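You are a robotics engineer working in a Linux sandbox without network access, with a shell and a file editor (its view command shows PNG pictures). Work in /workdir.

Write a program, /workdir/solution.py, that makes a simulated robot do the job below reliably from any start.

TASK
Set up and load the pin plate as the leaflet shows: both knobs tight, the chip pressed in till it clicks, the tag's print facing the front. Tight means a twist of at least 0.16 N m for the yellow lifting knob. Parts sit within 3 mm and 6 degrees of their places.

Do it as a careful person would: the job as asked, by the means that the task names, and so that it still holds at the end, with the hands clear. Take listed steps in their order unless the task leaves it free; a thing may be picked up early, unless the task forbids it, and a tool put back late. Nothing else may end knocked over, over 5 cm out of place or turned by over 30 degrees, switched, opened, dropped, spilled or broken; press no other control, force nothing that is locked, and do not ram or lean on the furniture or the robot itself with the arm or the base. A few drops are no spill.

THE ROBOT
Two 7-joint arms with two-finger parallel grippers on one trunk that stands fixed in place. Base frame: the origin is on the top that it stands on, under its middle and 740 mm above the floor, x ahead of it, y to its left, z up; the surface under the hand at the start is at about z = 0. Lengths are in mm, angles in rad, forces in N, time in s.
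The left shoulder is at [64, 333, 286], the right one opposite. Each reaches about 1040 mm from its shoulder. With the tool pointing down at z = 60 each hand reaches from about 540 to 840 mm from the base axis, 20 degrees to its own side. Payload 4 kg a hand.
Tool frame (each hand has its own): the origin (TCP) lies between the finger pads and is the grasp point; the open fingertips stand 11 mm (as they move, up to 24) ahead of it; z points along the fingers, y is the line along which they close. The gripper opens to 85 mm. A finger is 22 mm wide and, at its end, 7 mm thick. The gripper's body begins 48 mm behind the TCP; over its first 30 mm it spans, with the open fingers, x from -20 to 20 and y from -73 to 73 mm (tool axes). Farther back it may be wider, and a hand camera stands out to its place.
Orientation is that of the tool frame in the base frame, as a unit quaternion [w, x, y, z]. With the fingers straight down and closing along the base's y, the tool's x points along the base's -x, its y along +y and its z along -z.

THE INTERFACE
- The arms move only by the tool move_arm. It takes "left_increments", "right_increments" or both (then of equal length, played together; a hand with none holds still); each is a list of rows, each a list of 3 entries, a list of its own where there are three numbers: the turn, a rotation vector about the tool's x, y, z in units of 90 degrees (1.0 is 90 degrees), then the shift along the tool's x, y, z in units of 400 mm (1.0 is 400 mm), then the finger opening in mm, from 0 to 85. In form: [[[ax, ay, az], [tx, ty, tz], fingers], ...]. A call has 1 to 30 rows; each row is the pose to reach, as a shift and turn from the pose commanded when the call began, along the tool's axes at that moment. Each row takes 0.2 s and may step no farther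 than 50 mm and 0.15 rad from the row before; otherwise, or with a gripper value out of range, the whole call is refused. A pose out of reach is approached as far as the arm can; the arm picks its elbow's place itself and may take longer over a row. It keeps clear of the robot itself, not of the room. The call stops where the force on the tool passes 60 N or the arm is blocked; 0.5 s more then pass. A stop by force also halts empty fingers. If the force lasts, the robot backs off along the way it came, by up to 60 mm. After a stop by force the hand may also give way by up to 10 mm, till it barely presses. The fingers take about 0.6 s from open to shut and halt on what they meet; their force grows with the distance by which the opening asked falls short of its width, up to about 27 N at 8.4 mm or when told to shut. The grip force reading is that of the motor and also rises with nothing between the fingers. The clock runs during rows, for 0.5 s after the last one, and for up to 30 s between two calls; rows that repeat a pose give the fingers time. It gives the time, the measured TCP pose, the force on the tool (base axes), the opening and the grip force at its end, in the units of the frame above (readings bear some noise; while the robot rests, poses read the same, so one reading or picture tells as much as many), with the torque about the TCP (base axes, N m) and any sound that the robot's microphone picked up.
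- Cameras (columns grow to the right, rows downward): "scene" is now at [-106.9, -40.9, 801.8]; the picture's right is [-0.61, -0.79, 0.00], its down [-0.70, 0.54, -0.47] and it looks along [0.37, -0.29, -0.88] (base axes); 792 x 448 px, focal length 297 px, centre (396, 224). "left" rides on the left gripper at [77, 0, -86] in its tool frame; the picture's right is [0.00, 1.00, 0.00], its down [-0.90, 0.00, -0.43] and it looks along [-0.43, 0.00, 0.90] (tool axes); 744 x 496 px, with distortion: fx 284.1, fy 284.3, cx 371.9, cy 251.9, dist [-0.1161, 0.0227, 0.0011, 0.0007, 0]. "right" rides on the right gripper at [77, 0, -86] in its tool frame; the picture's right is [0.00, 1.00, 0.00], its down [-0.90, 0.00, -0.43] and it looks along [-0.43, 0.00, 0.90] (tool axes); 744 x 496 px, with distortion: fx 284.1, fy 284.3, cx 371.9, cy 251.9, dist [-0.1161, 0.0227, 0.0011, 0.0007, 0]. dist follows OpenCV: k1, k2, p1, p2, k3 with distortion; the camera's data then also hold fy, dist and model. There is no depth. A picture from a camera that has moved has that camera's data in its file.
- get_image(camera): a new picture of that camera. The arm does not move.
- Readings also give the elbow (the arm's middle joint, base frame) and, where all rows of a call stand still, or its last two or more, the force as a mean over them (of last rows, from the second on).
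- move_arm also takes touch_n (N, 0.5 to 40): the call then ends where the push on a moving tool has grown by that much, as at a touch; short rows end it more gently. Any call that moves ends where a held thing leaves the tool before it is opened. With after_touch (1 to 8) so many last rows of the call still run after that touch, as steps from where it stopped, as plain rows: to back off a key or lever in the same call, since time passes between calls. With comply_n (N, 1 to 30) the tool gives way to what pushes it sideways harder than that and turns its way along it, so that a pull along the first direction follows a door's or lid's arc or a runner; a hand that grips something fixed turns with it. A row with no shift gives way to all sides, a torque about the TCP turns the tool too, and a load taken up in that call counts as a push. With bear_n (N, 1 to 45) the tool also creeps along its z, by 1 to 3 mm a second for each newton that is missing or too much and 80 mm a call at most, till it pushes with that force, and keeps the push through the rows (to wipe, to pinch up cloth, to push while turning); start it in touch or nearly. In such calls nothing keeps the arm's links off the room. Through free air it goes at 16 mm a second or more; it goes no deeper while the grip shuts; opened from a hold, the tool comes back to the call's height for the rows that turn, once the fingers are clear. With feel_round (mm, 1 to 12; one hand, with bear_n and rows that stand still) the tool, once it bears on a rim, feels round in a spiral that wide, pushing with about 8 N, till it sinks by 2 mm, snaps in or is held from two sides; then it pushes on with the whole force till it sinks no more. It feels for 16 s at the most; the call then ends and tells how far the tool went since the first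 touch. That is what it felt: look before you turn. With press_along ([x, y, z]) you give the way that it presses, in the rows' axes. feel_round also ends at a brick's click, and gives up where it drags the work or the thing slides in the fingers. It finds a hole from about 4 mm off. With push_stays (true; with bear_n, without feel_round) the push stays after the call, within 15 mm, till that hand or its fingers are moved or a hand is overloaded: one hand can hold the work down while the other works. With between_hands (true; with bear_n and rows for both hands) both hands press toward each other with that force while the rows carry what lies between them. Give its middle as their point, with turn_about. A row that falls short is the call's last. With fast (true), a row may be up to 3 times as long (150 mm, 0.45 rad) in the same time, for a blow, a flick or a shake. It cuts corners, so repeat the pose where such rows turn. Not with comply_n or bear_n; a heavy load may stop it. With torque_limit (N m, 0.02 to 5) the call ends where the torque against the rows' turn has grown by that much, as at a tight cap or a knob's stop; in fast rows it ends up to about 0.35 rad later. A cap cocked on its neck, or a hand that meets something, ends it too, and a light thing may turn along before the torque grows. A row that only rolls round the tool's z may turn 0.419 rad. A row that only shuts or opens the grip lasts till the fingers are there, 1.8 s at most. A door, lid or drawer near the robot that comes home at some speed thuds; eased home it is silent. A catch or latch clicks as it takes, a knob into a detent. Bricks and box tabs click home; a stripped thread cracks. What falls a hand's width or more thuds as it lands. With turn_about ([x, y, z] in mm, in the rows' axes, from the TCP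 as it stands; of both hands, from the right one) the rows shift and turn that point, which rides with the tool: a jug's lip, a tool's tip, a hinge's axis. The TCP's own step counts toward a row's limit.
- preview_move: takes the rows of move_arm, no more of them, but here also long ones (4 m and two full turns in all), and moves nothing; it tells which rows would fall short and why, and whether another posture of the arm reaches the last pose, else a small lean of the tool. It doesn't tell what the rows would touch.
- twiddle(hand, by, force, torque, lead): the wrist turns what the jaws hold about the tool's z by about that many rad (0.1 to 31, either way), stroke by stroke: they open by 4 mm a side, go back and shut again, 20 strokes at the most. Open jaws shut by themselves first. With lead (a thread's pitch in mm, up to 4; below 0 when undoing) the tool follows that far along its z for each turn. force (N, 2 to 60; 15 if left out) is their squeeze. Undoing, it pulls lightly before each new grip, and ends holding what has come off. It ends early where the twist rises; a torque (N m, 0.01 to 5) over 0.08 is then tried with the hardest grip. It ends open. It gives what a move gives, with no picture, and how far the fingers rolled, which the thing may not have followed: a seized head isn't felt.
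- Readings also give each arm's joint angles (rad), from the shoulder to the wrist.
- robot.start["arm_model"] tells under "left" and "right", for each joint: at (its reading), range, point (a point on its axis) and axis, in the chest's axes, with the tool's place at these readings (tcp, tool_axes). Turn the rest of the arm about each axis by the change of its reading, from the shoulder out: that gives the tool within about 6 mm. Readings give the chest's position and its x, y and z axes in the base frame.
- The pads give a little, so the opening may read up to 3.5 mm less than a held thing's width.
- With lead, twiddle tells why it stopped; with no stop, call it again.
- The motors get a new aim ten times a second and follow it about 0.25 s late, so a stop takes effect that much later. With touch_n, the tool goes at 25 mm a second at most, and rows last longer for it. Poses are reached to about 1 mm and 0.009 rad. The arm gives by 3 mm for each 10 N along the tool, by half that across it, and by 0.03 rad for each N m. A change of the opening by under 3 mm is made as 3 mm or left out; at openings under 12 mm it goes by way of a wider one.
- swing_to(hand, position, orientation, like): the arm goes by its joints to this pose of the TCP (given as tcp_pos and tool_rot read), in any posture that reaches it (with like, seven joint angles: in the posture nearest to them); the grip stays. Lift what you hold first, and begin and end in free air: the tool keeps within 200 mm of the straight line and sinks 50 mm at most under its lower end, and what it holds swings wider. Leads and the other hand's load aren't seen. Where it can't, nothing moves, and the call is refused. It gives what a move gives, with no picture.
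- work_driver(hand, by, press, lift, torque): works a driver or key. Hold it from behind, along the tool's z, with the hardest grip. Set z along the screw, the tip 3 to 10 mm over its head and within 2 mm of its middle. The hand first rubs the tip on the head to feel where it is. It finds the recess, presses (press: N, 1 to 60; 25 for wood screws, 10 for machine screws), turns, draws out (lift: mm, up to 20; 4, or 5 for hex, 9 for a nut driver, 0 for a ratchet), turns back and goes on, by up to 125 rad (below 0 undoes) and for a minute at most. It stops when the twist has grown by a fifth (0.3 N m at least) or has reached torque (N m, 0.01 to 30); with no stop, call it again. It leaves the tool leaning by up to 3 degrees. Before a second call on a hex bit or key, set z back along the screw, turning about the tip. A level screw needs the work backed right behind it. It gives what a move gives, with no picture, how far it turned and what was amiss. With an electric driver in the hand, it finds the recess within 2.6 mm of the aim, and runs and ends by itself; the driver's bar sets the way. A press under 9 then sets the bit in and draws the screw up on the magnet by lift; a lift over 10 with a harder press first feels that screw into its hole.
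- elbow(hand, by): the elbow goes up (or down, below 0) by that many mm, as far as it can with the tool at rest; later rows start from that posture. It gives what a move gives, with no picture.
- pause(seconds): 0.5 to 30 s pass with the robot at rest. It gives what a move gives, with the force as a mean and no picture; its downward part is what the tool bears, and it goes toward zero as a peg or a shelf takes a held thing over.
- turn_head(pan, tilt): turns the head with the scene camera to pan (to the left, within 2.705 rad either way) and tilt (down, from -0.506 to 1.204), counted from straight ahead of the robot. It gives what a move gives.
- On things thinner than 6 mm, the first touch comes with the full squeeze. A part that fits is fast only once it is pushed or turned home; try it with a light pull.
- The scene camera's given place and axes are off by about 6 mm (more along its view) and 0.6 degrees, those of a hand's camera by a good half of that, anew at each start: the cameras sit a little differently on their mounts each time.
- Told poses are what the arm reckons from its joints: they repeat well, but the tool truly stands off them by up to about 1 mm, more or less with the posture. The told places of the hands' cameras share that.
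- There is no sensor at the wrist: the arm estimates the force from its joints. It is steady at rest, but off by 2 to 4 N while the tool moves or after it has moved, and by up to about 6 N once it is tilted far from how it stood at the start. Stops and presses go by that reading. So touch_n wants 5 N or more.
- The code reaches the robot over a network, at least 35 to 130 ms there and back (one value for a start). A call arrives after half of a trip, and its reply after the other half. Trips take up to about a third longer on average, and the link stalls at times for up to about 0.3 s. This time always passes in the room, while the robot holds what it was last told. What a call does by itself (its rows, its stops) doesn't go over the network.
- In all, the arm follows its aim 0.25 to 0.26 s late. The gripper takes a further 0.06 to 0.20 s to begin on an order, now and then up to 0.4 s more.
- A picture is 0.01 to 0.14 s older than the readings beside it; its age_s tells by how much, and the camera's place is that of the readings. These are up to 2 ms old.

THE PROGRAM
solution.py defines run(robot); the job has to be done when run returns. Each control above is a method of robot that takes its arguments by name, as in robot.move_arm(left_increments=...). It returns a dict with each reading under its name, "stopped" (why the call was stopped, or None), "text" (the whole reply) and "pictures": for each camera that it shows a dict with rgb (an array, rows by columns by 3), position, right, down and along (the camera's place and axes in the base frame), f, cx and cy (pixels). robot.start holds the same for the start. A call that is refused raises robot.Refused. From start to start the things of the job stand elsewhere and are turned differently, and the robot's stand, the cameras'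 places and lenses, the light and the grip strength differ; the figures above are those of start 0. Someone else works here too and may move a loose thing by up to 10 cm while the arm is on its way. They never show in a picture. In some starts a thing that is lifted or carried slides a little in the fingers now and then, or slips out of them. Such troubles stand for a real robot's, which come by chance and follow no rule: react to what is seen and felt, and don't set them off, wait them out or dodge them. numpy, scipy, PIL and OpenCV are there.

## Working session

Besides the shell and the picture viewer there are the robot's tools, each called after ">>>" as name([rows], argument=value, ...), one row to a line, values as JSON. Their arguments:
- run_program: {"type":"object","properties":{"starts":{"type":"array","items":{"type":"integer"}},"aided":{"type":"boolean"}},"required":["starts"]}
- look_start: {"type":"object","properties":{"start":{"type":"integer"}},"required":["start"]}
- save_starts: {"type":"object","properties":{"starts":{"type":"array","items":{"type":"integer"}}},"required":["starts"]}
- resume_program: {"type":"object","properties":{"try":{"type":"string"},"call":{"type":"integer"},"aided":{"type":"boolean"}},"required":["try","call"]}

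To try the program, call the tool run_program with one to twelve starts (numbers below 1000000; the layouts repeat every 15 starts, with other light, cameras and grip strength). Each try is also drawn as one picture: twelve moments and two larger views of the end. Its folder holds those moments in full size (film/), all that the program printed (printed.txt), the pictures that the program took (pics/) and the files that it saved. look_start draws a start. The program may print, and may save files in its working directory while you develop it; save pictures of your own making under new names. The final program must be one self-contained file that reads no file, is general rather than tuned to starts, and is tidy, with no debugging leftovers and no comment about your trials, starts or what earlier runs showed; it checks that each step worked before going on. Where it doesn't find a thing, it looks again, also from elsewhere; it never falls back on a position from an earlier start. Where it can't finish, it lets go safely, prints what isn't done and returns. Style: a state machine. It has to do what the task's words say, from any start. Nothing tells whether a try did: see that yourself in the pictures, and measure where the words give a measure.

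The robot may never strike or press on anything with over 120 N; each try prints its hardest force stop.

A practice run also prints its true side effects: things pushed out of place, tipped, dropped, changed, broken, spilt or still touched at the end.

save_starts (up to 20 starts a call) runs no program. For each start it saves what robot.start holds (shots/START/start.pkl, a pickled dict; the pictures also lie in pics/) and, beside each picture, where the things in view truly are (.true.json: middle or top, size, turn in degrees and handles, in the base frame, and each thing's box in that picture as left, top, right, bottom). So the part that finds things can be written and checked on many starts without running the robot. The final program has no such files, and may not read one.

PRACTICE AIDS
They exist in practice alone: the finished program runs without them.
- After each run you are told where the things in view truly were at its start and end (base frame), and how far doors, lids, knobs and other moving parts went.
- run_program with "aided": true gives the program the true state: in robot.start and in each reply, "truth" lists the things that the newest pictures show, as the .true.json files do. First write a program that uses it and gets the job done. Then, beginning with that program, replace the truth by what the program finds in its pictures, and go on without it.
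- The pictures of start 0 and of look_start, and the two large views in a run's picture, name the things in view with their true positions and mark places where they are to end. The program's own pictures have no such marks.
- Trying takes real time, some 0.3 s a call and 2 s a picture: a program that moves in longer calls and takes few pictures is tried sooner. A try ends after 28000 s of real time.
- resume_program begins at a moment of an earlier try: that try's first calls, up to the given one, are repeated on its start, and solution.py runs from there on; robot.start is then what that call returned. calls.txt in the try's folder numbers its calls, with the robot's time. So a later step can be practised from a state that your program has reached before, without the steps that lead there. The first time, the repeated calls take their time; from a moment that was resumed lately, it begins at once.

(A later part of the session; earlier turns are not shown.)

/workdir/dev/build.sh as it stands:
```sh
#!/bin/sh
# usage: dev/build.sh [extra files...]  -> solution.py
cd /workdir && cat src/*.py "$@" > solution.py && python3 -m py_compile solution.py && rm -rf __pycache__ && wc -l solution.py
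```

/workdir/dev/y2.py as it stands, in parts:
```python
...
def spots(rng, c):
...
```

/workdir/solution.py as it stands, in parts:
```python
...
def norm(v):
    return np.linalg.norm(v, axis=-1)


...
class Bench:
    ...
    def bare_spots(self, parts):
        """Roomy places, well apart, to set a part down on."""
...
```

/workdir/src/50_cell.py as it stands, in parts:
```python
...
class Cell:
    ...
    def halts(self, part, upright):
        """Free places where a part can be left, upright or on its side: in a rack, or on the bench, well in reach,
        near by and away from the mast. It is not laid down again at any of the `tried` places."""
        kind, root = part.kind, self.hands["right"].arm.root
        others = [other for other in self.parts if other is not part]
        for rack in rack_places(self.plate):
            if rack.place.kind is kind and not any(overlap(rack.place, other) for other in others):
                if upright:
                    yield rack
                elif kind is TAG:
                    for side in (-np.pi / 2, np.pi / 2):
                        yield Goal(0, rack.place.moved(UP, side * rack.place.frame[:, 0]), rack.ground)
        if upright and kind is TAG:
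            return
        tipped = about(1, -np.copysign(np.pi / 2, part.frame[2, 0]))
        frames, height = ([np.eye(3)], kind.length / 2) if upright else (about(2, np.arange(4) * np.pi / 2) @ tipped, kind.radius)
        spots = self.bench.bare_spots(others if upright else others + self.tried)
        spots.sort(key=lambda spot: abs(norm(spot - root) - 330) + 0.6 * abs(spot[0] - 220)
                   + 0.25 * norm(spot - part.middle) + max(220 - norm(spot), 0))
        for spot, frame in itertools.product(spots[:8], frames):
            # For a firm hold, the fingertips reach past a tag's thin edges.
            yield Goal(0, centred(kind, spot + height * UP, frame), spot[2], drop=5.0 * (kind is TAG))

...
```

>>> run_program(starts=[64,65,66,68,69,70,73,74], aided=true)

```text
start 64: the program ran to its end; ended at 814 s after 387 calls; force stops 0; side effects: none; picture: runs/051_start64/film.png
truly, at the start (base frame, mm): nest pin middle [286.0, -668.0, 25.0], turned 90.0 degrees; nest pin middle [286.0, -632.0, 25.0], turned 90.0 degrees; nest pin middle [250.0, -668.0, 25.0], turned 90.0 degrees; nest pin middle [286.0, -148.0, 25.0], turned 90.0 degrees; nest pin middle [286.0, -112.0, 25.0], turned 90.0 degrees; nest pin middle [250.0, -148.0, 25.0], turned 90.0 degrees; nest pin middle [250.0, -632.0, 25.0], turned 90.0 degrees; nest pin middle [214.0, -668.0, 25.0], turned 90.0 degrees; nest pin middle [214.0, -632.0, 25.0], turned 90.0 degrees; nest pin middle [250.0, -112.0, 25.0], turned 90.0 degrees; nest pin middle [214.0, -148.0, 25.0], turned 90.0 degrees; nest pin middle [214.0, -112.0, 25.0], turned 90.0 degrees; brass billet middle [279.0, -774.0, 30.0], turned 66.0 degrees; aluminium billet middle [357.0, -246.0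, 30.0], turned -49.0 degrees; aluminium billet middle [363.0, -687.0, 30.0], turned -43.0 degrees; brass billet middle [332.0, -57.0, 30.0], turned -56.0 degrees
truly, at the end (base frame, mm): nest pin middle [286.0, -668.0, 25.0], turned 90.0 degrees; nest pin middle [131.0, -338.0, 29.0], turned 60.0 degrees; nest pin middle [250.0, -668.0, 25.0], turned 90.0 degrees; nest pin middle [286.0, -148.0, 25.0], turned 90.0 degrees; nest pin middle [286.0, -112.0, 25.0], turned 90.0 degrees; nest pin middle [250.0, -148.0, 25.0], turned 90.0 degrees; nest pin middle [165.0, -318.0, 29.0], turned 60.0 degrees; nest pin middle [214.0, -668.0, 25.0], turned 90.0 degrees; nest pin middle [165.0, -357.0, 29.0], turned 15.0 degrees; nest pin middle [250.0, -112.0, 25.0], turned 90.0 degrees; nest pin middle [214.0, -148.0, 25.0], turned 90.0 degrees; nest pin middle [214.0, -112.0, 25.0], turned 90.0 degrees; brass billet middle [279.0, -774.0, 30.0], turned 66.0 degrees; aluminium billet middle [357.0, -246.0, 30.0], turned -49.0 degrees; aluminium billet middle [363.0, -687.0, 30.0], turned -43.0 degrees; brass billet middle [153.0, -338.0, 50.0], turned -41.0 degrees
drops 1 setbacks 2 done 11111

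start 65: the program ran to its end; ended at 1305 s after 571 calls; force stops 0; side effects: none; picture: runs/051_start65/film.png
truly, at the start (base frame, mm): nest pin middle [294.0, -715.0, 6.0], turned 1.0 degrees; nest pin middle [286.0, -632.0, 25.0], turned 90.0 degrees; nest pin middle [250.0, -668.0, 25.0], turned 90.0 degrees; nest pin middle [286.0, -148.0, 25.0], turned 90.0 degrees; nest pin middle [286.0, -112.0, 25.0], turned 90.0 degrees; nest pin middle [250.0, -148.0, 25.0], turned 90.0 degrees; nest pin middle [250.0, -632.0, 25.0], turned 90.0 degrees; nest pin middle [214.0, -668.0, 25.0], turned 90.0 degrees; nest pin middle [214.0, -632.0, 25.0], turned 90.0 degrees; nest pin middle [250.0, -112.0, 25.0], turned 90.0 degrees; nest pin middle [214.0, -148.0, 25.0], turned 90.0 degrees; nest pin middle [214.0, -112.0, 25.0], turned 90.0 degrees; brass billet middle [157.0, -776.0, 30.0], turned 41.0 degrees; aluminium billet middle [340.0, -293.0, 30.0], turned -179.0 degrees; aluminium billet middle [8.0, -784.0, 30.0], turned 142.0 degrees; brass billet middle [142.0, 13.0, 30.0], turned 45.0 degrees
truly, at the end (base frame, mm): nest pin middle [140.0, -417.0, 29.0], turned -171.0 degrees; nest pin middle [140.0, -467.0, 29.0], turned 49.0 degrees; nest pin middle [250.0, -668.0, 25.0], turned 90.0 degrees; nest pin middle [286.0, -148.0, 25.0], turned 90.0 degrees; nest pin middle [286.0, -112.0, 25.0], turned 90.0 degrees; nest pin middle [250.0, -148.0, 25.0], turned 90.0 degrees; nest pin middle [250.0, -632.0, 25.0], turned 90.0 degrees; nest pin middle [214.0, -668.0, 25.0], turned 90.0 degrees; nest pin middle [183.0, -442.0, 29.0], turned 105.0 degrees; nest pin middle [250.0, -112.0, 25.0], turned 90.0 degrees; nest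 pin middle [214.0, -148.0, 25.0], turned 90.0 degrees; nest pin middle [214.0, -112.0, 25.0], turned 90.0 degrees; brass billet middle [157.0, -776.0, 30.0], turned 41.0 degrees; aluminium billet middle [154.0, -441.0, 50.0], turned 160.0 degrees; aluminium billet middle [8.0, -784.0, 30.0], turned 142.0 degrees; brass billet middle [142.0, 13.0, 30.0], turned 45.0 degrees
drops 5 setbacks 5 done 11111

start 66: the program ran to its end; ended at 931 s after 428 calls; force stops 0; side effects: none; picture: runs/051_start66/film.png
truly, at the start (base frame, mm): nest pin middle [286.0, -668.0, 25.0], turned 90.0 degrees; nest pin middle [286.0, -632.0, 25.0], turned 90.0 degrees; nest pin middle [250.0, -668.0, 25.0], turned 90.0 degrees; nest pin middle [286.0, -148.0, 25.0], turned 90.0 degrees; nest pin middle [286.0, -112.0, 25.0], turned 90.0 degrees; nest pin middle [250.0, -148.0, 25.0], turned 90.0 degrees; nest pin middle [250.0, -632.0, 25.0], turned 90.0 degrees; nest pin middle [214.0, -668.0, 25.0], turned 90.0 degrees; nest pin middle [214.0, -632.0, 25.0], turned 90.0 degrees; nest pin middle [250.0, -112.0, 25.0], turned 90.0 degrees; nest pin middle [214.0, -148.0, 25.0], turned 90.0 degrees; nest pin middle [214.0, -112.0, 25.0], turned 90.0 degrees; brass billet middle [334.0, -534.0, 30.0], turned 38.0 degrees; aluminium billet middle [48.0, -204.0, 30.0], turned 142.0 degrees; aluminium billet middle [107.0, -724.0, 30.0], turned -1.0 degrees; brass billet middle [318.0, -292.0, 30.0], turned -83.0 degrees
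truly, at the end (base frame, mm): nest pin middle [286.0, -668.0, 25.0], turned 90.0 degrees; nest pin middle [286.0, -632.0, 25.0], turned 90.0 degrees; nest pin middle [250.0, -668.0, 25.0], turned 88.0 degrees; nest pin middle [286.0, -148.0, 25.0], turned 90.0 degrees; nest pin middle [286.0, -112.0, 25.0], turned 90.0 degrees; nest pin middle [250.0, -148.0, 25.0], turned 90.0 degrees; nest pin middle [257.0, -462.0, 29.0], turned -85.0 degrees; nest pin middle [223.0, -442.0, 29.0], turned 105.0 degrees; nest pin middle [250.0, -112.0, 25.0], turned 90.0 degrees; nest pin middle [214.0, -148.0, 25.0], turned 90.0 degrees; nest pin middle [214.0, -112.0, 25.0], turned 90.0 degrees; brass billet middle [246.0, -442.0, 50.0], turned 53.0 degrees; aluminium billet middle [48.0, -204.0, 30.0], turned 142.0 degrees; aluminium billet middle [107.0, -724.0, 30.0], turned -1.0 degrees; brass billet middle [318.0, -292.0, 30.0], turned -83.0 degrees; green order tag middle [170.0, -650.0, 27.0], turned 90.0 degrees
drops 1 setbacks 2 done 11111

start 68: the program ran to its end; ended at 527 s after 285 calls; force stops 0; side effects: none; picture: runs/051_start68/film.png
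truly, at the start (base frame, mm): nest pin middle [286.0, -768.0, 25.0], turned 90.0 degrees; nest pin middle [286.0, -732.0, 25.0], turned 90.0 degrees; nest pin middle [250.0, -768.0, 25.0], turned 90.0 degrees; nest pin middle [286.0, -248.0, 25.0], turned 90.0 degrees; nest pin middle [286.0, -212.0, 25.0], turned 90.0 degrees; nest pin middle [250.0, -248.0, 25.0], turned 90.0 degrees; nest pin middle [250.0, -732.0, 25.0], turned 90.0 degrees; nest pin middle [214.0, -768.0, 25.0], turned 90.0 degrees; nest pin middle [214.0, -732.0, 25.0], turned 90.0 degrees; nest pin middle [250.0, -212.0, 25.0], turned 90.0 degrees; nest pin middle [214.0, -248.0, 25.0], turned 90.0 degrees; nest pin middle [214.0, -212.0, 25.0], turned 90.0 degrees; brass billet middle [175.0, -835.0, 30.0], turned -33.0 degrees; aluminium billet middle [152.0, -130.0, 30.0], turned -4.0 degrees; aluminium billet middle [113.0, -692.0, 30.0], turned 136.0 degrees; brass billet middle [53.0, -424.0, 30.0], turned -47.0 degrees
truly, at the end (base frame, mm): nest pin middle [286.0, -768.0, 25.0], turned 90.0 degrees; nest pin middle [286.0, -732.0, 25.0], turned 90.0 degrees; nest pin middle [250.0, -768.0, 25.0], turned 90.0 degrees; nest pin middle [286.0, -248.0, 25.0], turned 90.0 degrees; nest pin middle [286.0, -212.0, 25.0], turned 90.0 degrees; nest pin middle [250.0, -248.0, 25.0], turned 90.0 degrees; nest pin middle [139.0, -567.0, 29.0], turned 75.0 degrees; nest pin middle [183.0, -542.0, 29.0], turned 60.0 degrees; nest pin middle [139.0, -517.0, 29.0], turned 75.0 degrees; nest pin middle [250.0, -212.0, 25.0], turned 90.0 degrees; nest pin middle [214.0, -248.0, 25.0], turned 90.0 degrees; nest pin middle [214.0, -212.0, 25.0], turned 90.0 degrees; brass billet middle [175.0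, -835.0, 30.0], turned -33.0 degrees; aluminium billet middle [152.0, -130.0, 30.0], turned -4.0 degrees; aluminium billet middle [153.0, -542.0, 50.0], turned 106.0 degrees; brass billet middle [53.0, -424.0, 30.0], turned -47.0 degrees
drops 1 setbacks 1 done 11111

start 69: the program ran to its end; ended at 661 s after 338 calls; force stops 0; side effects: none; picture: runs/051_start69/film.png
truly, at the start (base frame, mm): nest pin middle [286.0, -768.0, 25.0], turned 90.0 degrees; nest pin middle [272.0, -686.0, 6.0], turned 5.0 degrees; nest pin middle [250.0, -768.0, 25.0], turned 90.0 degrees; nest pin middle [286.0, -248.0, 25.0], turned 90.0 degrees; nest pin middle [286.0, -212.0, 25.0], turned 90.0 degrees; nest pin middle [250.0, -248.0, 25.0], turned 90.0 degrees; nest pin middle [250.0, -732.0, 25.0], turned 90.0 degrees; nest pin middle [214.0, -768.0, 25.0], turned 90.0 degrees; nest pin middle [214.0, -732.0, 25.0], turned 90.0 degrees; nest pin middle [250.0, -212.0, 25.0], turned 90.0 degrees; nest pin middle [214.0, -248.0, 25.0], turned 90.0 degrees; nest pin middle [214.0, -212.0, 25.0], turned 90.0 degrees; brass billet middle [126.0, -668.0, 30.0], turned -34.0 degrees; aluminium billet middle [179.0, -92.0, 30.0], turned -88.0 degrees; aluminium billet middle [51.0, -595.0, 30.0], turned -115.0 degrees; brass billet middle [85.0, -518.0, 30.0], turned -42.0 degrees
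truly, at the end (base frame, mm): nest pin middle [223.0, -542.0, 29.0], turned 176.0 degrees; nest pin middle [250.0, -768.0, 25.0], turned 90.0 degrees; nest pin middle [286.0, -248.0, 25.0], turned 90.0 degrees; nest pin middle [286.0, -212.0, 25.0], turned 90.0 degrees; nest pin middle [250.0, -248.0, 25.0], turned 90.0 degrees; nest pin middle [257.0, -562.0, 29.0], turned 90.0 degrees; nest pin middle [214.0, -768.0, 25.0], turned 90.0 degrees; nest pin middle [214.0, -732.0, 25.0], turned 90.0 degrees; nest pin middle [250.0, -212.0, 25.0], turned 90.0 degrees; nest pin middle [214.0, -248.0, 25.0], turned 90.0 degrees; nest pin middle [214.0, -212.0, 25.0], turned 90.0 degrees; brass billet middle [245.0, -542.0, 50.0], turned -8.0 degrees; aluminium billet middle [179.0, -92.0, 30.0], turned -88.0 degrees; aluminium billet middle [51.0, -595.0, 30.0], turned -115.0 degrees; brass billet middle [85.0, -518.0, 30.0], turned -42.0 degrees; green order tag middle [170.0, -750.0, 27.0], turned 90.0 degrees
drops 2 setbacks 2 done 11111

start 70: the program ran to its end; ended at 675 s after 351 calls; force stops 0; side effects: none; picture: runs/051_start70/film.png
truly, at the start (base frame, mm): nest pin middle [286.0, -668.0, 25.0], turned 90.0 degrees; nest pin middle [286.0, -632.0, 25.0], turned 90.0 degrees; nest pin middle [250.0, -668.0, 25.0], turned 90.0 degrees; nest pin middle [286.0, -148.0, 25.0], turned 90.0 degrees; nest pin middle [286.0, -112.0, 25.0], turned 90.0 degrees; nest pin middle [250.0, -148.0, 25.0], turned 90.0 degrees; nest pin middle [250.0, -632.0, 25.0], turned 90.0 degrees; nest pin middle [214.0, -668.0, 25.0], turned 90.0 degrees; nest pin middle [214.0, -632.0, 25.0], turned 90.0 degrees; nest pin middle [250.0,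 -112.0, 25.0], turned 90.0 degrees; nest pin middle [214.0, -148.0, 25.0], turned 90.0 degrees; nest pin middle [214.0, -112.0, 25.0], turned 90.0 degrees; brass billet middle [240.0, -770.0, 30.0], turned 57.0 degrees; aluminium billet middle [152.0, 74.0, 30.0], turned 45.0 degrees; aluminium billet middle [65.0, -418.0, 30.0], turned -79.0 degrees; brass billet middle [328.0, -21.0, 30.0], turned -21.0 degrees
truly, at the end (base frame, mm): nest pin middle [286.0, -668.0, 25.0], turned 90.0 degrees; nest pin middle [286.0, -632.0, 25.0], turned 90.0 degrees; nest pin middle [250.0, -668.0, 25.0], turned 90.0 degrees; nest pin middle [231.0, -313.0, 29.0], turned 75.0 degrees; nest pin middle [232.0, -363.0, 29.0], turned 45.0 degrees; nest pin middle [275.0, -338.0, 29.0], turned 75.0 degrees; nest pin middle [250.0, -632.0, 25.0], turned 90.0 degrees; nest pin middle [214.0, -668.0, 25.0], turned 90.0 degrees; nest pin middle [214.0, -632.0, 25.0], turned 90.0 degrees; nest pin middle [250.0, -112.0, 25.0], turned 90.0 degrees; nest pin middle [214.0, -148.0, 25.0], turned 90.0 degrees; nest pin middle [214.0, -112.0, 25.0], turned 90.0 degrees; brass billet middle [240.0, -770.0, 30.0], turned 57.0 degrees; aluminium billet middle [246.0, -340.0, 50.0], turned 160.0 degrees; aluminium billet middle [65.0, -418.0, 30.0], turned -79.0 degrees; brass billet middle [328.0, -21.0, 30.0], turned -21.0 degrees
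drops 0 setbacks 1 done 11111

start 73: the program ran to its end; ended at 979 s after 473 calls; force stops 0; side effects: none; picture: runs/051_start73/film.png
truly, at the start (base frame, mm): nest pin middle [286.0, -668.0, 25.0], turned 90.0 degrees; nest pin middle [286.0, -632.0, 25.0], turned 90.0 degrees; nest pin middle [250.0, -668.0, 25.0], turned 90.0 degrees; nest pin middle [286.0, -148.0, 25.0], turned 90.0 degrees; nest pin middle [286.0, -112.0, 25.0], turned 90.0 degrees; nest pin middle [250.0, -148.0, 25.0], turned 90.0 degrees; nest pin middle [250.0, -632.0, 25.0], turned 90.0 degrees; nest pin middle [214.0, -668.0, 25.0], turned 90.0 degrees; nest pin middle [214.0, -632.0, 25.0], turned 90.0 degrees; nest pin middle [250.0, -112.0, 25.0], turned 90.0 degrees; nest pin middle [214.0, -148.0, 25.0], turned 90.0 degrees; nest pin middle [214.0, -112.0, 25.0], turned 90.0 degrees; brass billet middle [344.0, -493.0, 30.0], turned 9.0 degrees; aluminium billet middle [253.0, -5.0, 30.0], turned -113.0 degrees; aluminium billet middle [257.0, -781.0, 30.0], turned -120.0 degrees; brass billet middle [160.0, 38.0, 30.0], turned 20.0 degrees
truly, at the end (base frame, mm): nest pin middle [166.0, -319.0, 29.0], turned 91.0 degrees; nest pin middle [131.0, -338.0, 29.0], turned 60.0 degrees; nest pin middle [250.0, -668.0, 25.0], turned 90.0 degrees; nest pin middle [286.0, -148.0, 25.0], turned 90.0 degrees; nest pin middle [286.0, -112.0, 25.0], turned 90.0 degrees; nest pin middle [250.0, -148.0, 25.0], turned 90.0 degrees; nest pin middle [165.0, -358.0, 29.0], turned 30.0 degrees; nest pin middle [214.0, -668.0, 25.0], turned 90.0 degrees; nest pin middle [214.0, -632.0, 25.0], turned 90.0 degrees; nest pin middle [250.0, -112.0, 25.0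], turned 90.0 degrees; nest pin middle [214.0, -148.0, 25.0], turned 90.0 degrees; nest pin middle [214.0, -112.0, 25.0], turned 90.0 degrees; brass billet middle [325.0, -546.0, 30.0], turned 9.0 degrees; aluminium billet middle [253.0, -5.0, 30.0], turned -113.0 degrees; aluminium billet middle [257.0, -781.0, 30.0], turned -120.0 degrees; brass billet middle [154.0, -339.0, 50.0], turned 65.0 degrees
drops 2 setbacks 3 done 11111

start 74: the program ran to its end; ended at 1052 s after 505 calls; force stops 0; side effects: none; picture: runs/051_start74/film.png
truly, at the start (base frame, mm): nest pin middle [286.0, -668.0, 25.0], turned 90.0 degrees; nest pin middle [286.0, -632.0, 25.0], turned 90.0 degrees; nest pin middle [250.0, -668.0, 25.0], turned 90.0 degrees; nest pin middle [286.0, -148.0, 25.0], turned 90.0 degrees; nest pin middle [286.0, -112.0, 25.0], turned 90.0 degrees; nest pin middle [250.0, -148.0, 25.0], turned 90.0 degrees; nest pin middle [250.0, -632.0, 25.0], turned 90.0 degrees; nest pin middle [214.0, -668.0, 25.0], turned 90.0 degrees; nest pin middle [214.0, -632.0, 25.0], turned 90.0 degrees; nest pin middle [250.0, -112.0, 25.0], turned 90.0 degrees; nest pin middle [214.0, -148.0, 25.0], turned 90.0 degrees; nest pin middle [214.0, -112.0, 25.0], turned 90.0 degrees; brass billet middle [113.0, -749.0, 30.0], turned 77.0 degrees; aluminium billet middle [355.0, -196.0, 30.0], turned 8.0 degrees; aluminium billet middle [83.0, -565.0, 30.0], turned 160.0 degrees; brass billet middle [126.0, 37.0, 30.0], turned 121.0 degrees
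truly, at the end (base frame, mm): nest pin middle [165.0, -318.0, 29.0], turned 60.0 degrees; nest pin middle [131.0, -338.0, 29.0], turned 60.0 degrees; nest pin middle [250.0, -668.0, 25.0], turned 90.0 degrees; nest pin middle [286.0, -148.0, 25.0], turned 90.0 degrees; nest pin middle [286.0, -112.0, 25.0], turned 90.0 degrees; nest pin middle [250.0, -148.0, 25.0], turned 90.0 degrees; nest pin middle [165.0, -358.0, 29.0], turned 15.0 degrees; nest pin middle [214.0, -668.0, 25.0], turned 90.0 degrees; nest pin middle [214.0, -632.0, 25.0], turned 90.0 degrees; nest pin middle [250.0, -112.0, 25.0], turned 90.0 degrees; nest pin middle [214.0, -148.0, 25.0], turned 90.0 degrees; nest pin middle [214.0, -112.0, 25.0], turned 90.0 degrees; brass billet middle [113.0, -749.0, 30.0], turned 77.0 degrees; aluminium billet middle [355.0, -196.0, 30.0], turned 8.0 degrees; aluminium billet middle [83.0, -565.0, 30.0], turned 160.0 degrees; brass billet middle [154.0, -338.0, 50.0], turned 176.0 degrees
drops 2 setbacks 3 done 11111
```

```bash
cd /workdir; for d in runs/051_*; do echo "== $d"; grep -E "^(DROP|DRAG)|PRINT" $d/log.txt | grep -v -E "Not done|on purpose|is tight" | cut -c1-140; grep -c -i "leant" $d/log.txt; done; cat runs/051_*/log.txt runs/050_*/log.txt | grep -E "^FETCH.*RELAY" | cut -c1-110
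```

```text
== runs/051_start64
PRINT fetch: the knob is not where it was
DROP 1 ('knob', 'lowdescent') at [229.3   9.7  53.5]
0
== runs/051_start65
DROP 1 ('pin', 'lowdescent') at [ 156.7 -433.8   80.3]
DROP 2 ('pin', 'swing') at [ 226.6 -440.5  124.5]
DROP 3 ('knob', 'lowdescent') at [ 203.1 -262.1   81.4]
DROP 4 ('aluminium billet', 'descent') at [ 155.1 -442.6  136.4]
DROP 5 ('aluminium billet', 'descent') at [ 129.2 -616.2  113.3]
0
== runs/051_start66
PRINT lift: the right arm fell short: stopped in row 3 (right hand): the held thing left the tool; the commanded pose is now the measured on
DRAG
DROP 1 ('pin', 'lowdescent') at [ 260.4 -654.8   72.6]
DRAG
0
== runs/051_start68
DROP 1 ('aluminium billet', 'lowdescent') at [ 153.8 -537.7   95.9]
0
== runs/051_start69
DROP 1 ('knob', 'lowlift') at [  91.8 -217.3   48.7]
DROP 2 ('brass billet', 'lowdescent') at [ 245.4 -538.4   96.9]
0
== runs/051_start70
PRINT fetch: the aluminium billet is not where it was
0
== runs/051_start73
DROP 1 ('knob', 'lowdescent') at [ 200.8 -522.4   95.1]
PRINT seat: the right arm fell short: stopped in row 4 (right hand): the held thing left the tool; the commanded pose is now the measured on
DROP 2 ('knob', 'lowlift') at [ 368.  -407.9   51.1]
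0
== runs/051_start74
DROP 1 ('knob', 'lowdescent') at [ 194.  -259.4   78.7]
DROP 2 ('brass billet', 'lowlift') at [124.1  23.9  77.5]
PRINT lift: the left arm fell short: stopped in row 3 (left hand): the held thing left the tool; the commanded pose is now the measured one
0
FETCH knob [  65.5 -218.9   14.5]->[230.    8.   14.5] RELAY left c1.7 open41 pick(l-11 h45) place(l-11 h45) f
FETCH pin [ 273.  -452.3   26.6]L->[ 356.  -436.     6.6] RELAY lying right c3.0 open24 pick(l0 h-17) place(l0
FETCH aluminium billet [ 132.7 -441.    42.6]L->[  94.  -616.    22.6] RELAY lying right c5.8 open56 pick(l-22
FETCH aluminium billet [ 124.5 -608.2   22.6]L->[  36.  -646.    30.6] RELAY right c5.5 open56 pick(l34 h159) 
FETCH pin [ 259.4 -642.7   21.7]L->[  92.  -612.     5.7] RELAY lying right c4.0 open24 pick(l11 h-34) place(l
FETCH knob [ 187.7 -515.1   34.5]L->[  90.  -614.    14.5] RELAY lying right c2.3 open41 pick(l-23 h-48) place
FETCH knob [ 132.4 -571.6   14.5]L->[ 356.  -402.    14.5] RELAY lying right c2.1 open42 pick(l-11 h-103) plac
FETCH knob [ 356.8 -399.8   14.5]L->[ 356.  -402.    14.9] RELAY right c3.3 open41 pick(l34 h180) place(l-56 h
FETCH knob [ 340.8 -410.1   14.5]L->[ 358.  -328.    14.9] RELAY right c3.6 open41 pick(l-34 h-15) place(l56 h
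FETCH knob [  59.8 -235.9   14.7]L->[174.  -38.   15.1] RELAY left c2.8 open41 pick(l45 h-95) place(l-45 h45) 
FETCH brass billet [120.3  75.   16.1]L->[186.  -48.   16.1] RELAY lying right c2.9 open44 pick(l11 h-85) plac
FETCH knob [  89.6 -655.9   14.6]L->[  30. -592.   15.] RELAY right c4.5 open41 pick(l-34 h24) place(l56 h75) 
FETCH brass billet [ 169.1 -389.3   51.6]U->[ 274. -100.   30.] RELAY right c5.2 open44 pick(l-29 h1) place(l0
FETCH knob [ 183.2 -463.9   34.3]L->[ 356.  -380.    14.3] RELAY lying right c4.3 open42 pick(l-23 h-101) plac
FETCH knob [ 357.3 -380.8   14.3]L->[ 356.  -380.    14.7] RELAY right c3.4 open41 pick(l34 h178) place(l-56 h
```

```bash
cd /workdir && diff -r dev/src_bak47 src; awk 'length>130{print FILENAME": "FNR": "length}' src/*.py
```

```text
diff -r dev/src_bak47/20_plan.py src/20_plan.py
48,50c48,53
<     def postures(self, pos, axes, balls, rise=0.0, roll=0.0):
<         """Ways to hold the tool at any of the poses given, to `roll` it there, and to lift it straight
<         up by `rise`. Gives each way's cost, the index of its pose, and its posture at the top."""
---
>     def postures(self, pos, axes, balls, rise=0.0, roll=0.0, slant=0.0):
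>         """Ways to hold the tool at any of the poses given, to `roll` it there, and to lift it by `rise`: along its fingers
>         up to the height `slant`, then straight up. Gives each way's cost, the index of its pose, and its posture at the top."""
>         def raised(height):
>             return pos + along_fingers(axes, min(height, slant)) + max(height - slant, 0) * UP
> 
52c55
<         gaps = [self.hand_gap(pos + h * UP, axes, balls) for h in np.linspace(0, rise, 6 if rise else 1)]
---
>         gaps = [self.hand_gap(raised(h), axes, balls) for h in np.linspace(0, rise, 6 if rise else 1)]
62c65
<             q, good = self.arm.inverse(pos[pose] + h * UP, axes[pose], STYLES[style])
---
>             q, good = self.arm.inverse(raised(h)[pose], axes[pose], STYLES[style])
120a124,128
> 
> 
> def along_fingers(axes, height):
>     """The shift that draws a tool back along its fingers till it has risen by `height`."""
>     return height * axes[..., 2] / axes[..., 2:, 2]
diff -r dev/src_bak47/50_cell.py src/50_cell.py
13a14,15
> # A bracket overhangs the bench around the mast's foot: to a part this near, the hand may have to go in at a slant.
> UNDER_MAST, SLANT = 130.0, 50.0
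18c20,21
<     """A tool pose at a part or its place, and the posture that is `rise` above it."""
---
>     """A tool pose at a part or its place, and the posture that is `rise` higher.
>     The lowest `slant` of the way between them runs along the fingers."""
24a28
>     slant: float
196c200
<     def stations(self, hand, part, pos, axes, balls, rise, roll=0.0):
---
>     def stations(self, hand, part, pos, axes, balls, rise, roll=0.0, slant=0.0):
200,201c204,205
<         stations = [Station(cost, hand, pos[pose], axes[pose], rise, q)
<                     for cost, pose, q in zip(*planner.postures(pos, axes, balls, rise, roll))]
---
>         stations = [Station(cost, hand, pos[pose], axes[pose], rise, q, slant)
>                     for cost, pose, q in zip(*planner.postures(pos, axes, balls, rise, roll, slant))]
216c220
<     def holding(self, hand, without, grasp, opening, spot, roll=0.0):
---
>     def holding(self, hand, without, grasp, opening, spot, roll=0.0, slant=0.0):
218c222,223
<         key = hand, without, opening, roll, *np.r_[grasp.part.foot, grasp.part.frame.flat, spot.foot, spot.frame.flat].round(2)
---
>         numbers = np.r_[opening, roll, slant, grasp.part.foot, grasp.part.frame.flat, spot.foot, spot.frame.flat]
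>         key = hand, without, *numbers.round(2)
221,222c226,227
<             lowest = (spot.balls()[:, 2] - spot.balls()[:, 3]).min()
<             self.holds[key] = self.stations(hand, without, *grasp.poses(spot), balls, self.travel_height + 2 - lowest, roll)
---
>             rise = self.travel_height + 2 - (spot.balls()[:, 2] - spot.balls()[:, 3]).min()
>             self.holds[key] = self.stations(hand, without, *grasp.poses(spot), balls, rise, roll, slant)
254c259,260
<             if len(parts) == 1 and not self.holding(hand, part, grasp, opening, part):
---
>             slant = SLANT * (cramped and norm(part.middle[:2]) < UNDER_MAST)
>             if len(parts) == 1 and not self.holding(hand, part, grasp, opening, part, slant=slant):
259c265
<             picks = hopeful and self.holding(hand, part, grasp, opening, part)
---
>             picks = hopeful and self.holding(hand, part, grasp, opening, part, slant=slant)
271,272c277,278
<         """Free places where a part can be left, upright or on its side: in a rack, or on the bench, well in reach.
<         It is not laid down again at any of the `tried` places."""
---
>         """Free places where a part can be left, upright or on its side: in a rack, or on the bench, well in reach,
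>         near by and away from the mast. It is not laid down again at any of the `tried` places."""
287c293,294
<         spots.sort(key=lambda spot: abs(norm(spot - root) - 330) + 0.6 * abs(spot[0] - 220))
---
>         spots.sort(key=lambda spot: abs(norm(spot - root) - 330) + 0.6 * abs(spot[0] - 220)
>                    + 0.25 * norm(spot - part.middle) + max(220 - norm(spot), 0))
diff -r dev/src_bak47/60_job.py src/60_job.py
155c155,156
<         hand.move(pos + hover * UP, axes)
---
>         hover = along_fingers(axes, transfer.pick.slant) if transfer.pick.slant else hover * UP
>         hand.move(pos + hover, axes)
158c159
<         hand.move(pos + hover * UP, axes)
---
>         hand.move(pos + hover, axes)
191,194c192,196
<         hand = self.move.pick.hand
<         pos = hand.aim[0]
<         hand.move(pos + 16 * UP, step=6)
<         hand.move(pos + self.move.pick.rise * UP)
---
>         pick = self.move.pick
>         hand, (pos, axes) = pick.hand, pick.hand.aim
>         start = along_fingers(axes, pick.slant) if pick.slant else 16 * UP
>         hand.move(pos + start, step=6)
>         hand.move(pos + vec(*start[:2], pick.rise))
371,372c373,376
<             cell.shunned.append(self.station)
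<             self.focus, self.station = self.station.hand.pos, None
---
>             station, self.station = self.station, None
>             cell.shunned.append(station)
>             self.focus = station.hand.pos
>             self._back_out(station)
385a390,398
> 
>     def _back_out(self, station):
>         """Draws a hand that has gone in at a slant out again the same way."""
>         hand = station.hand
>         height = station.pos[2] + station.slant - hand.pos[2]
>         if station.slant and height > 5:
>             if not self.held:
>                 hand.grip(self.move.opening)
>             hand.move(hand.aim[0] + along_fingers(station.axes, height), step=10)
```

```bash
cd /workdir && python3 - <<'E'
def sub(f,a,b):
    s=open(f).read();assert s.count(a)==1,(f,a,s.count(a));open(f,'w').write(s.replace(a,b))
C='src/50_cell.py';P='src/20_plan.py'
sub(C,'''        """Free places where a part can be left, upright or on its side: in a rack, or on the bench, well in reach,
        near by and away from the mast. It is not laid down again at any of the `tried` places."""
''','''        """Free places where a part can be left, upright or on its side: in a rack, or on the bench.
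        It is not laid down again at any of the `tried` places."""
        def handicap(spot):
            """A good spot is well in reach, near by, and away from the mast and the bench's front edge."""
            reach = abs(norm(spot - root) - 330) + 0.6 * abs(spot[0] - 220)
            return reach + 0.25 * norm(spot - part.middle) + max(220 - norm(spot), 0) + 2 * max(spot[0] - 300, 0)

''')
sub(C,'''        spots = self.bench.bare_spots(others if upright else others + self.tried)
        spots.sort(key=lambda spot: abs(norm(spot - root) - 330) + 0.6 * abs(spot[0] - 220)
                   + 0.25 * norm(spot - part.middle) + max(220 - norm(spot), 0))
''','''        spots = sorted(self.bench.bare_spots(others if upright else others + self.tried), key=handicap)
''')
E
export OPENBLAS_NUM_THREADS=1; (timeout 300 python3 dev/t40.py 7 200 25 > /tmp/m1.txt 2>&1 &  timeout 300 python3 dev/t40.py 3 300 25 > /tmp/c1.txt 2>&1; wait); cat /tmp/m1.txt /tmp/c1.txt | grep -c . ; cat /tmp/m1.txt /tmp/c1.txt | grep -E "SETBACK|SKIPPED|Error|Trace" | cut -c1-170; dev/build.sh && cp solution.py dev/sol_052.py && rm -rf dev/src_bak52 && cp -r src dev/src_bak52; python3 -m pyflakes solution.py 2>&1 | head
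```

```text
44
208 17 aluminiu [ 124. -301.] loc[-75.  90.] z50 h0 ax1 ['other goal 3.2', 'SKIPPED'] 6s
215 17 aluminiu [  68. -266.] loc[-131.  125.] z22 h158 ax0 ['other goal 2.9', 'SKIPPED'] 96s
308 12 knob     [ 115. -234.] loc[-84. 157.] z35 h0 ax1 ['other goal 1.7', 'SKIPPED'] 3s
2166 solution.py
python3.13: No module named pyflakes
```

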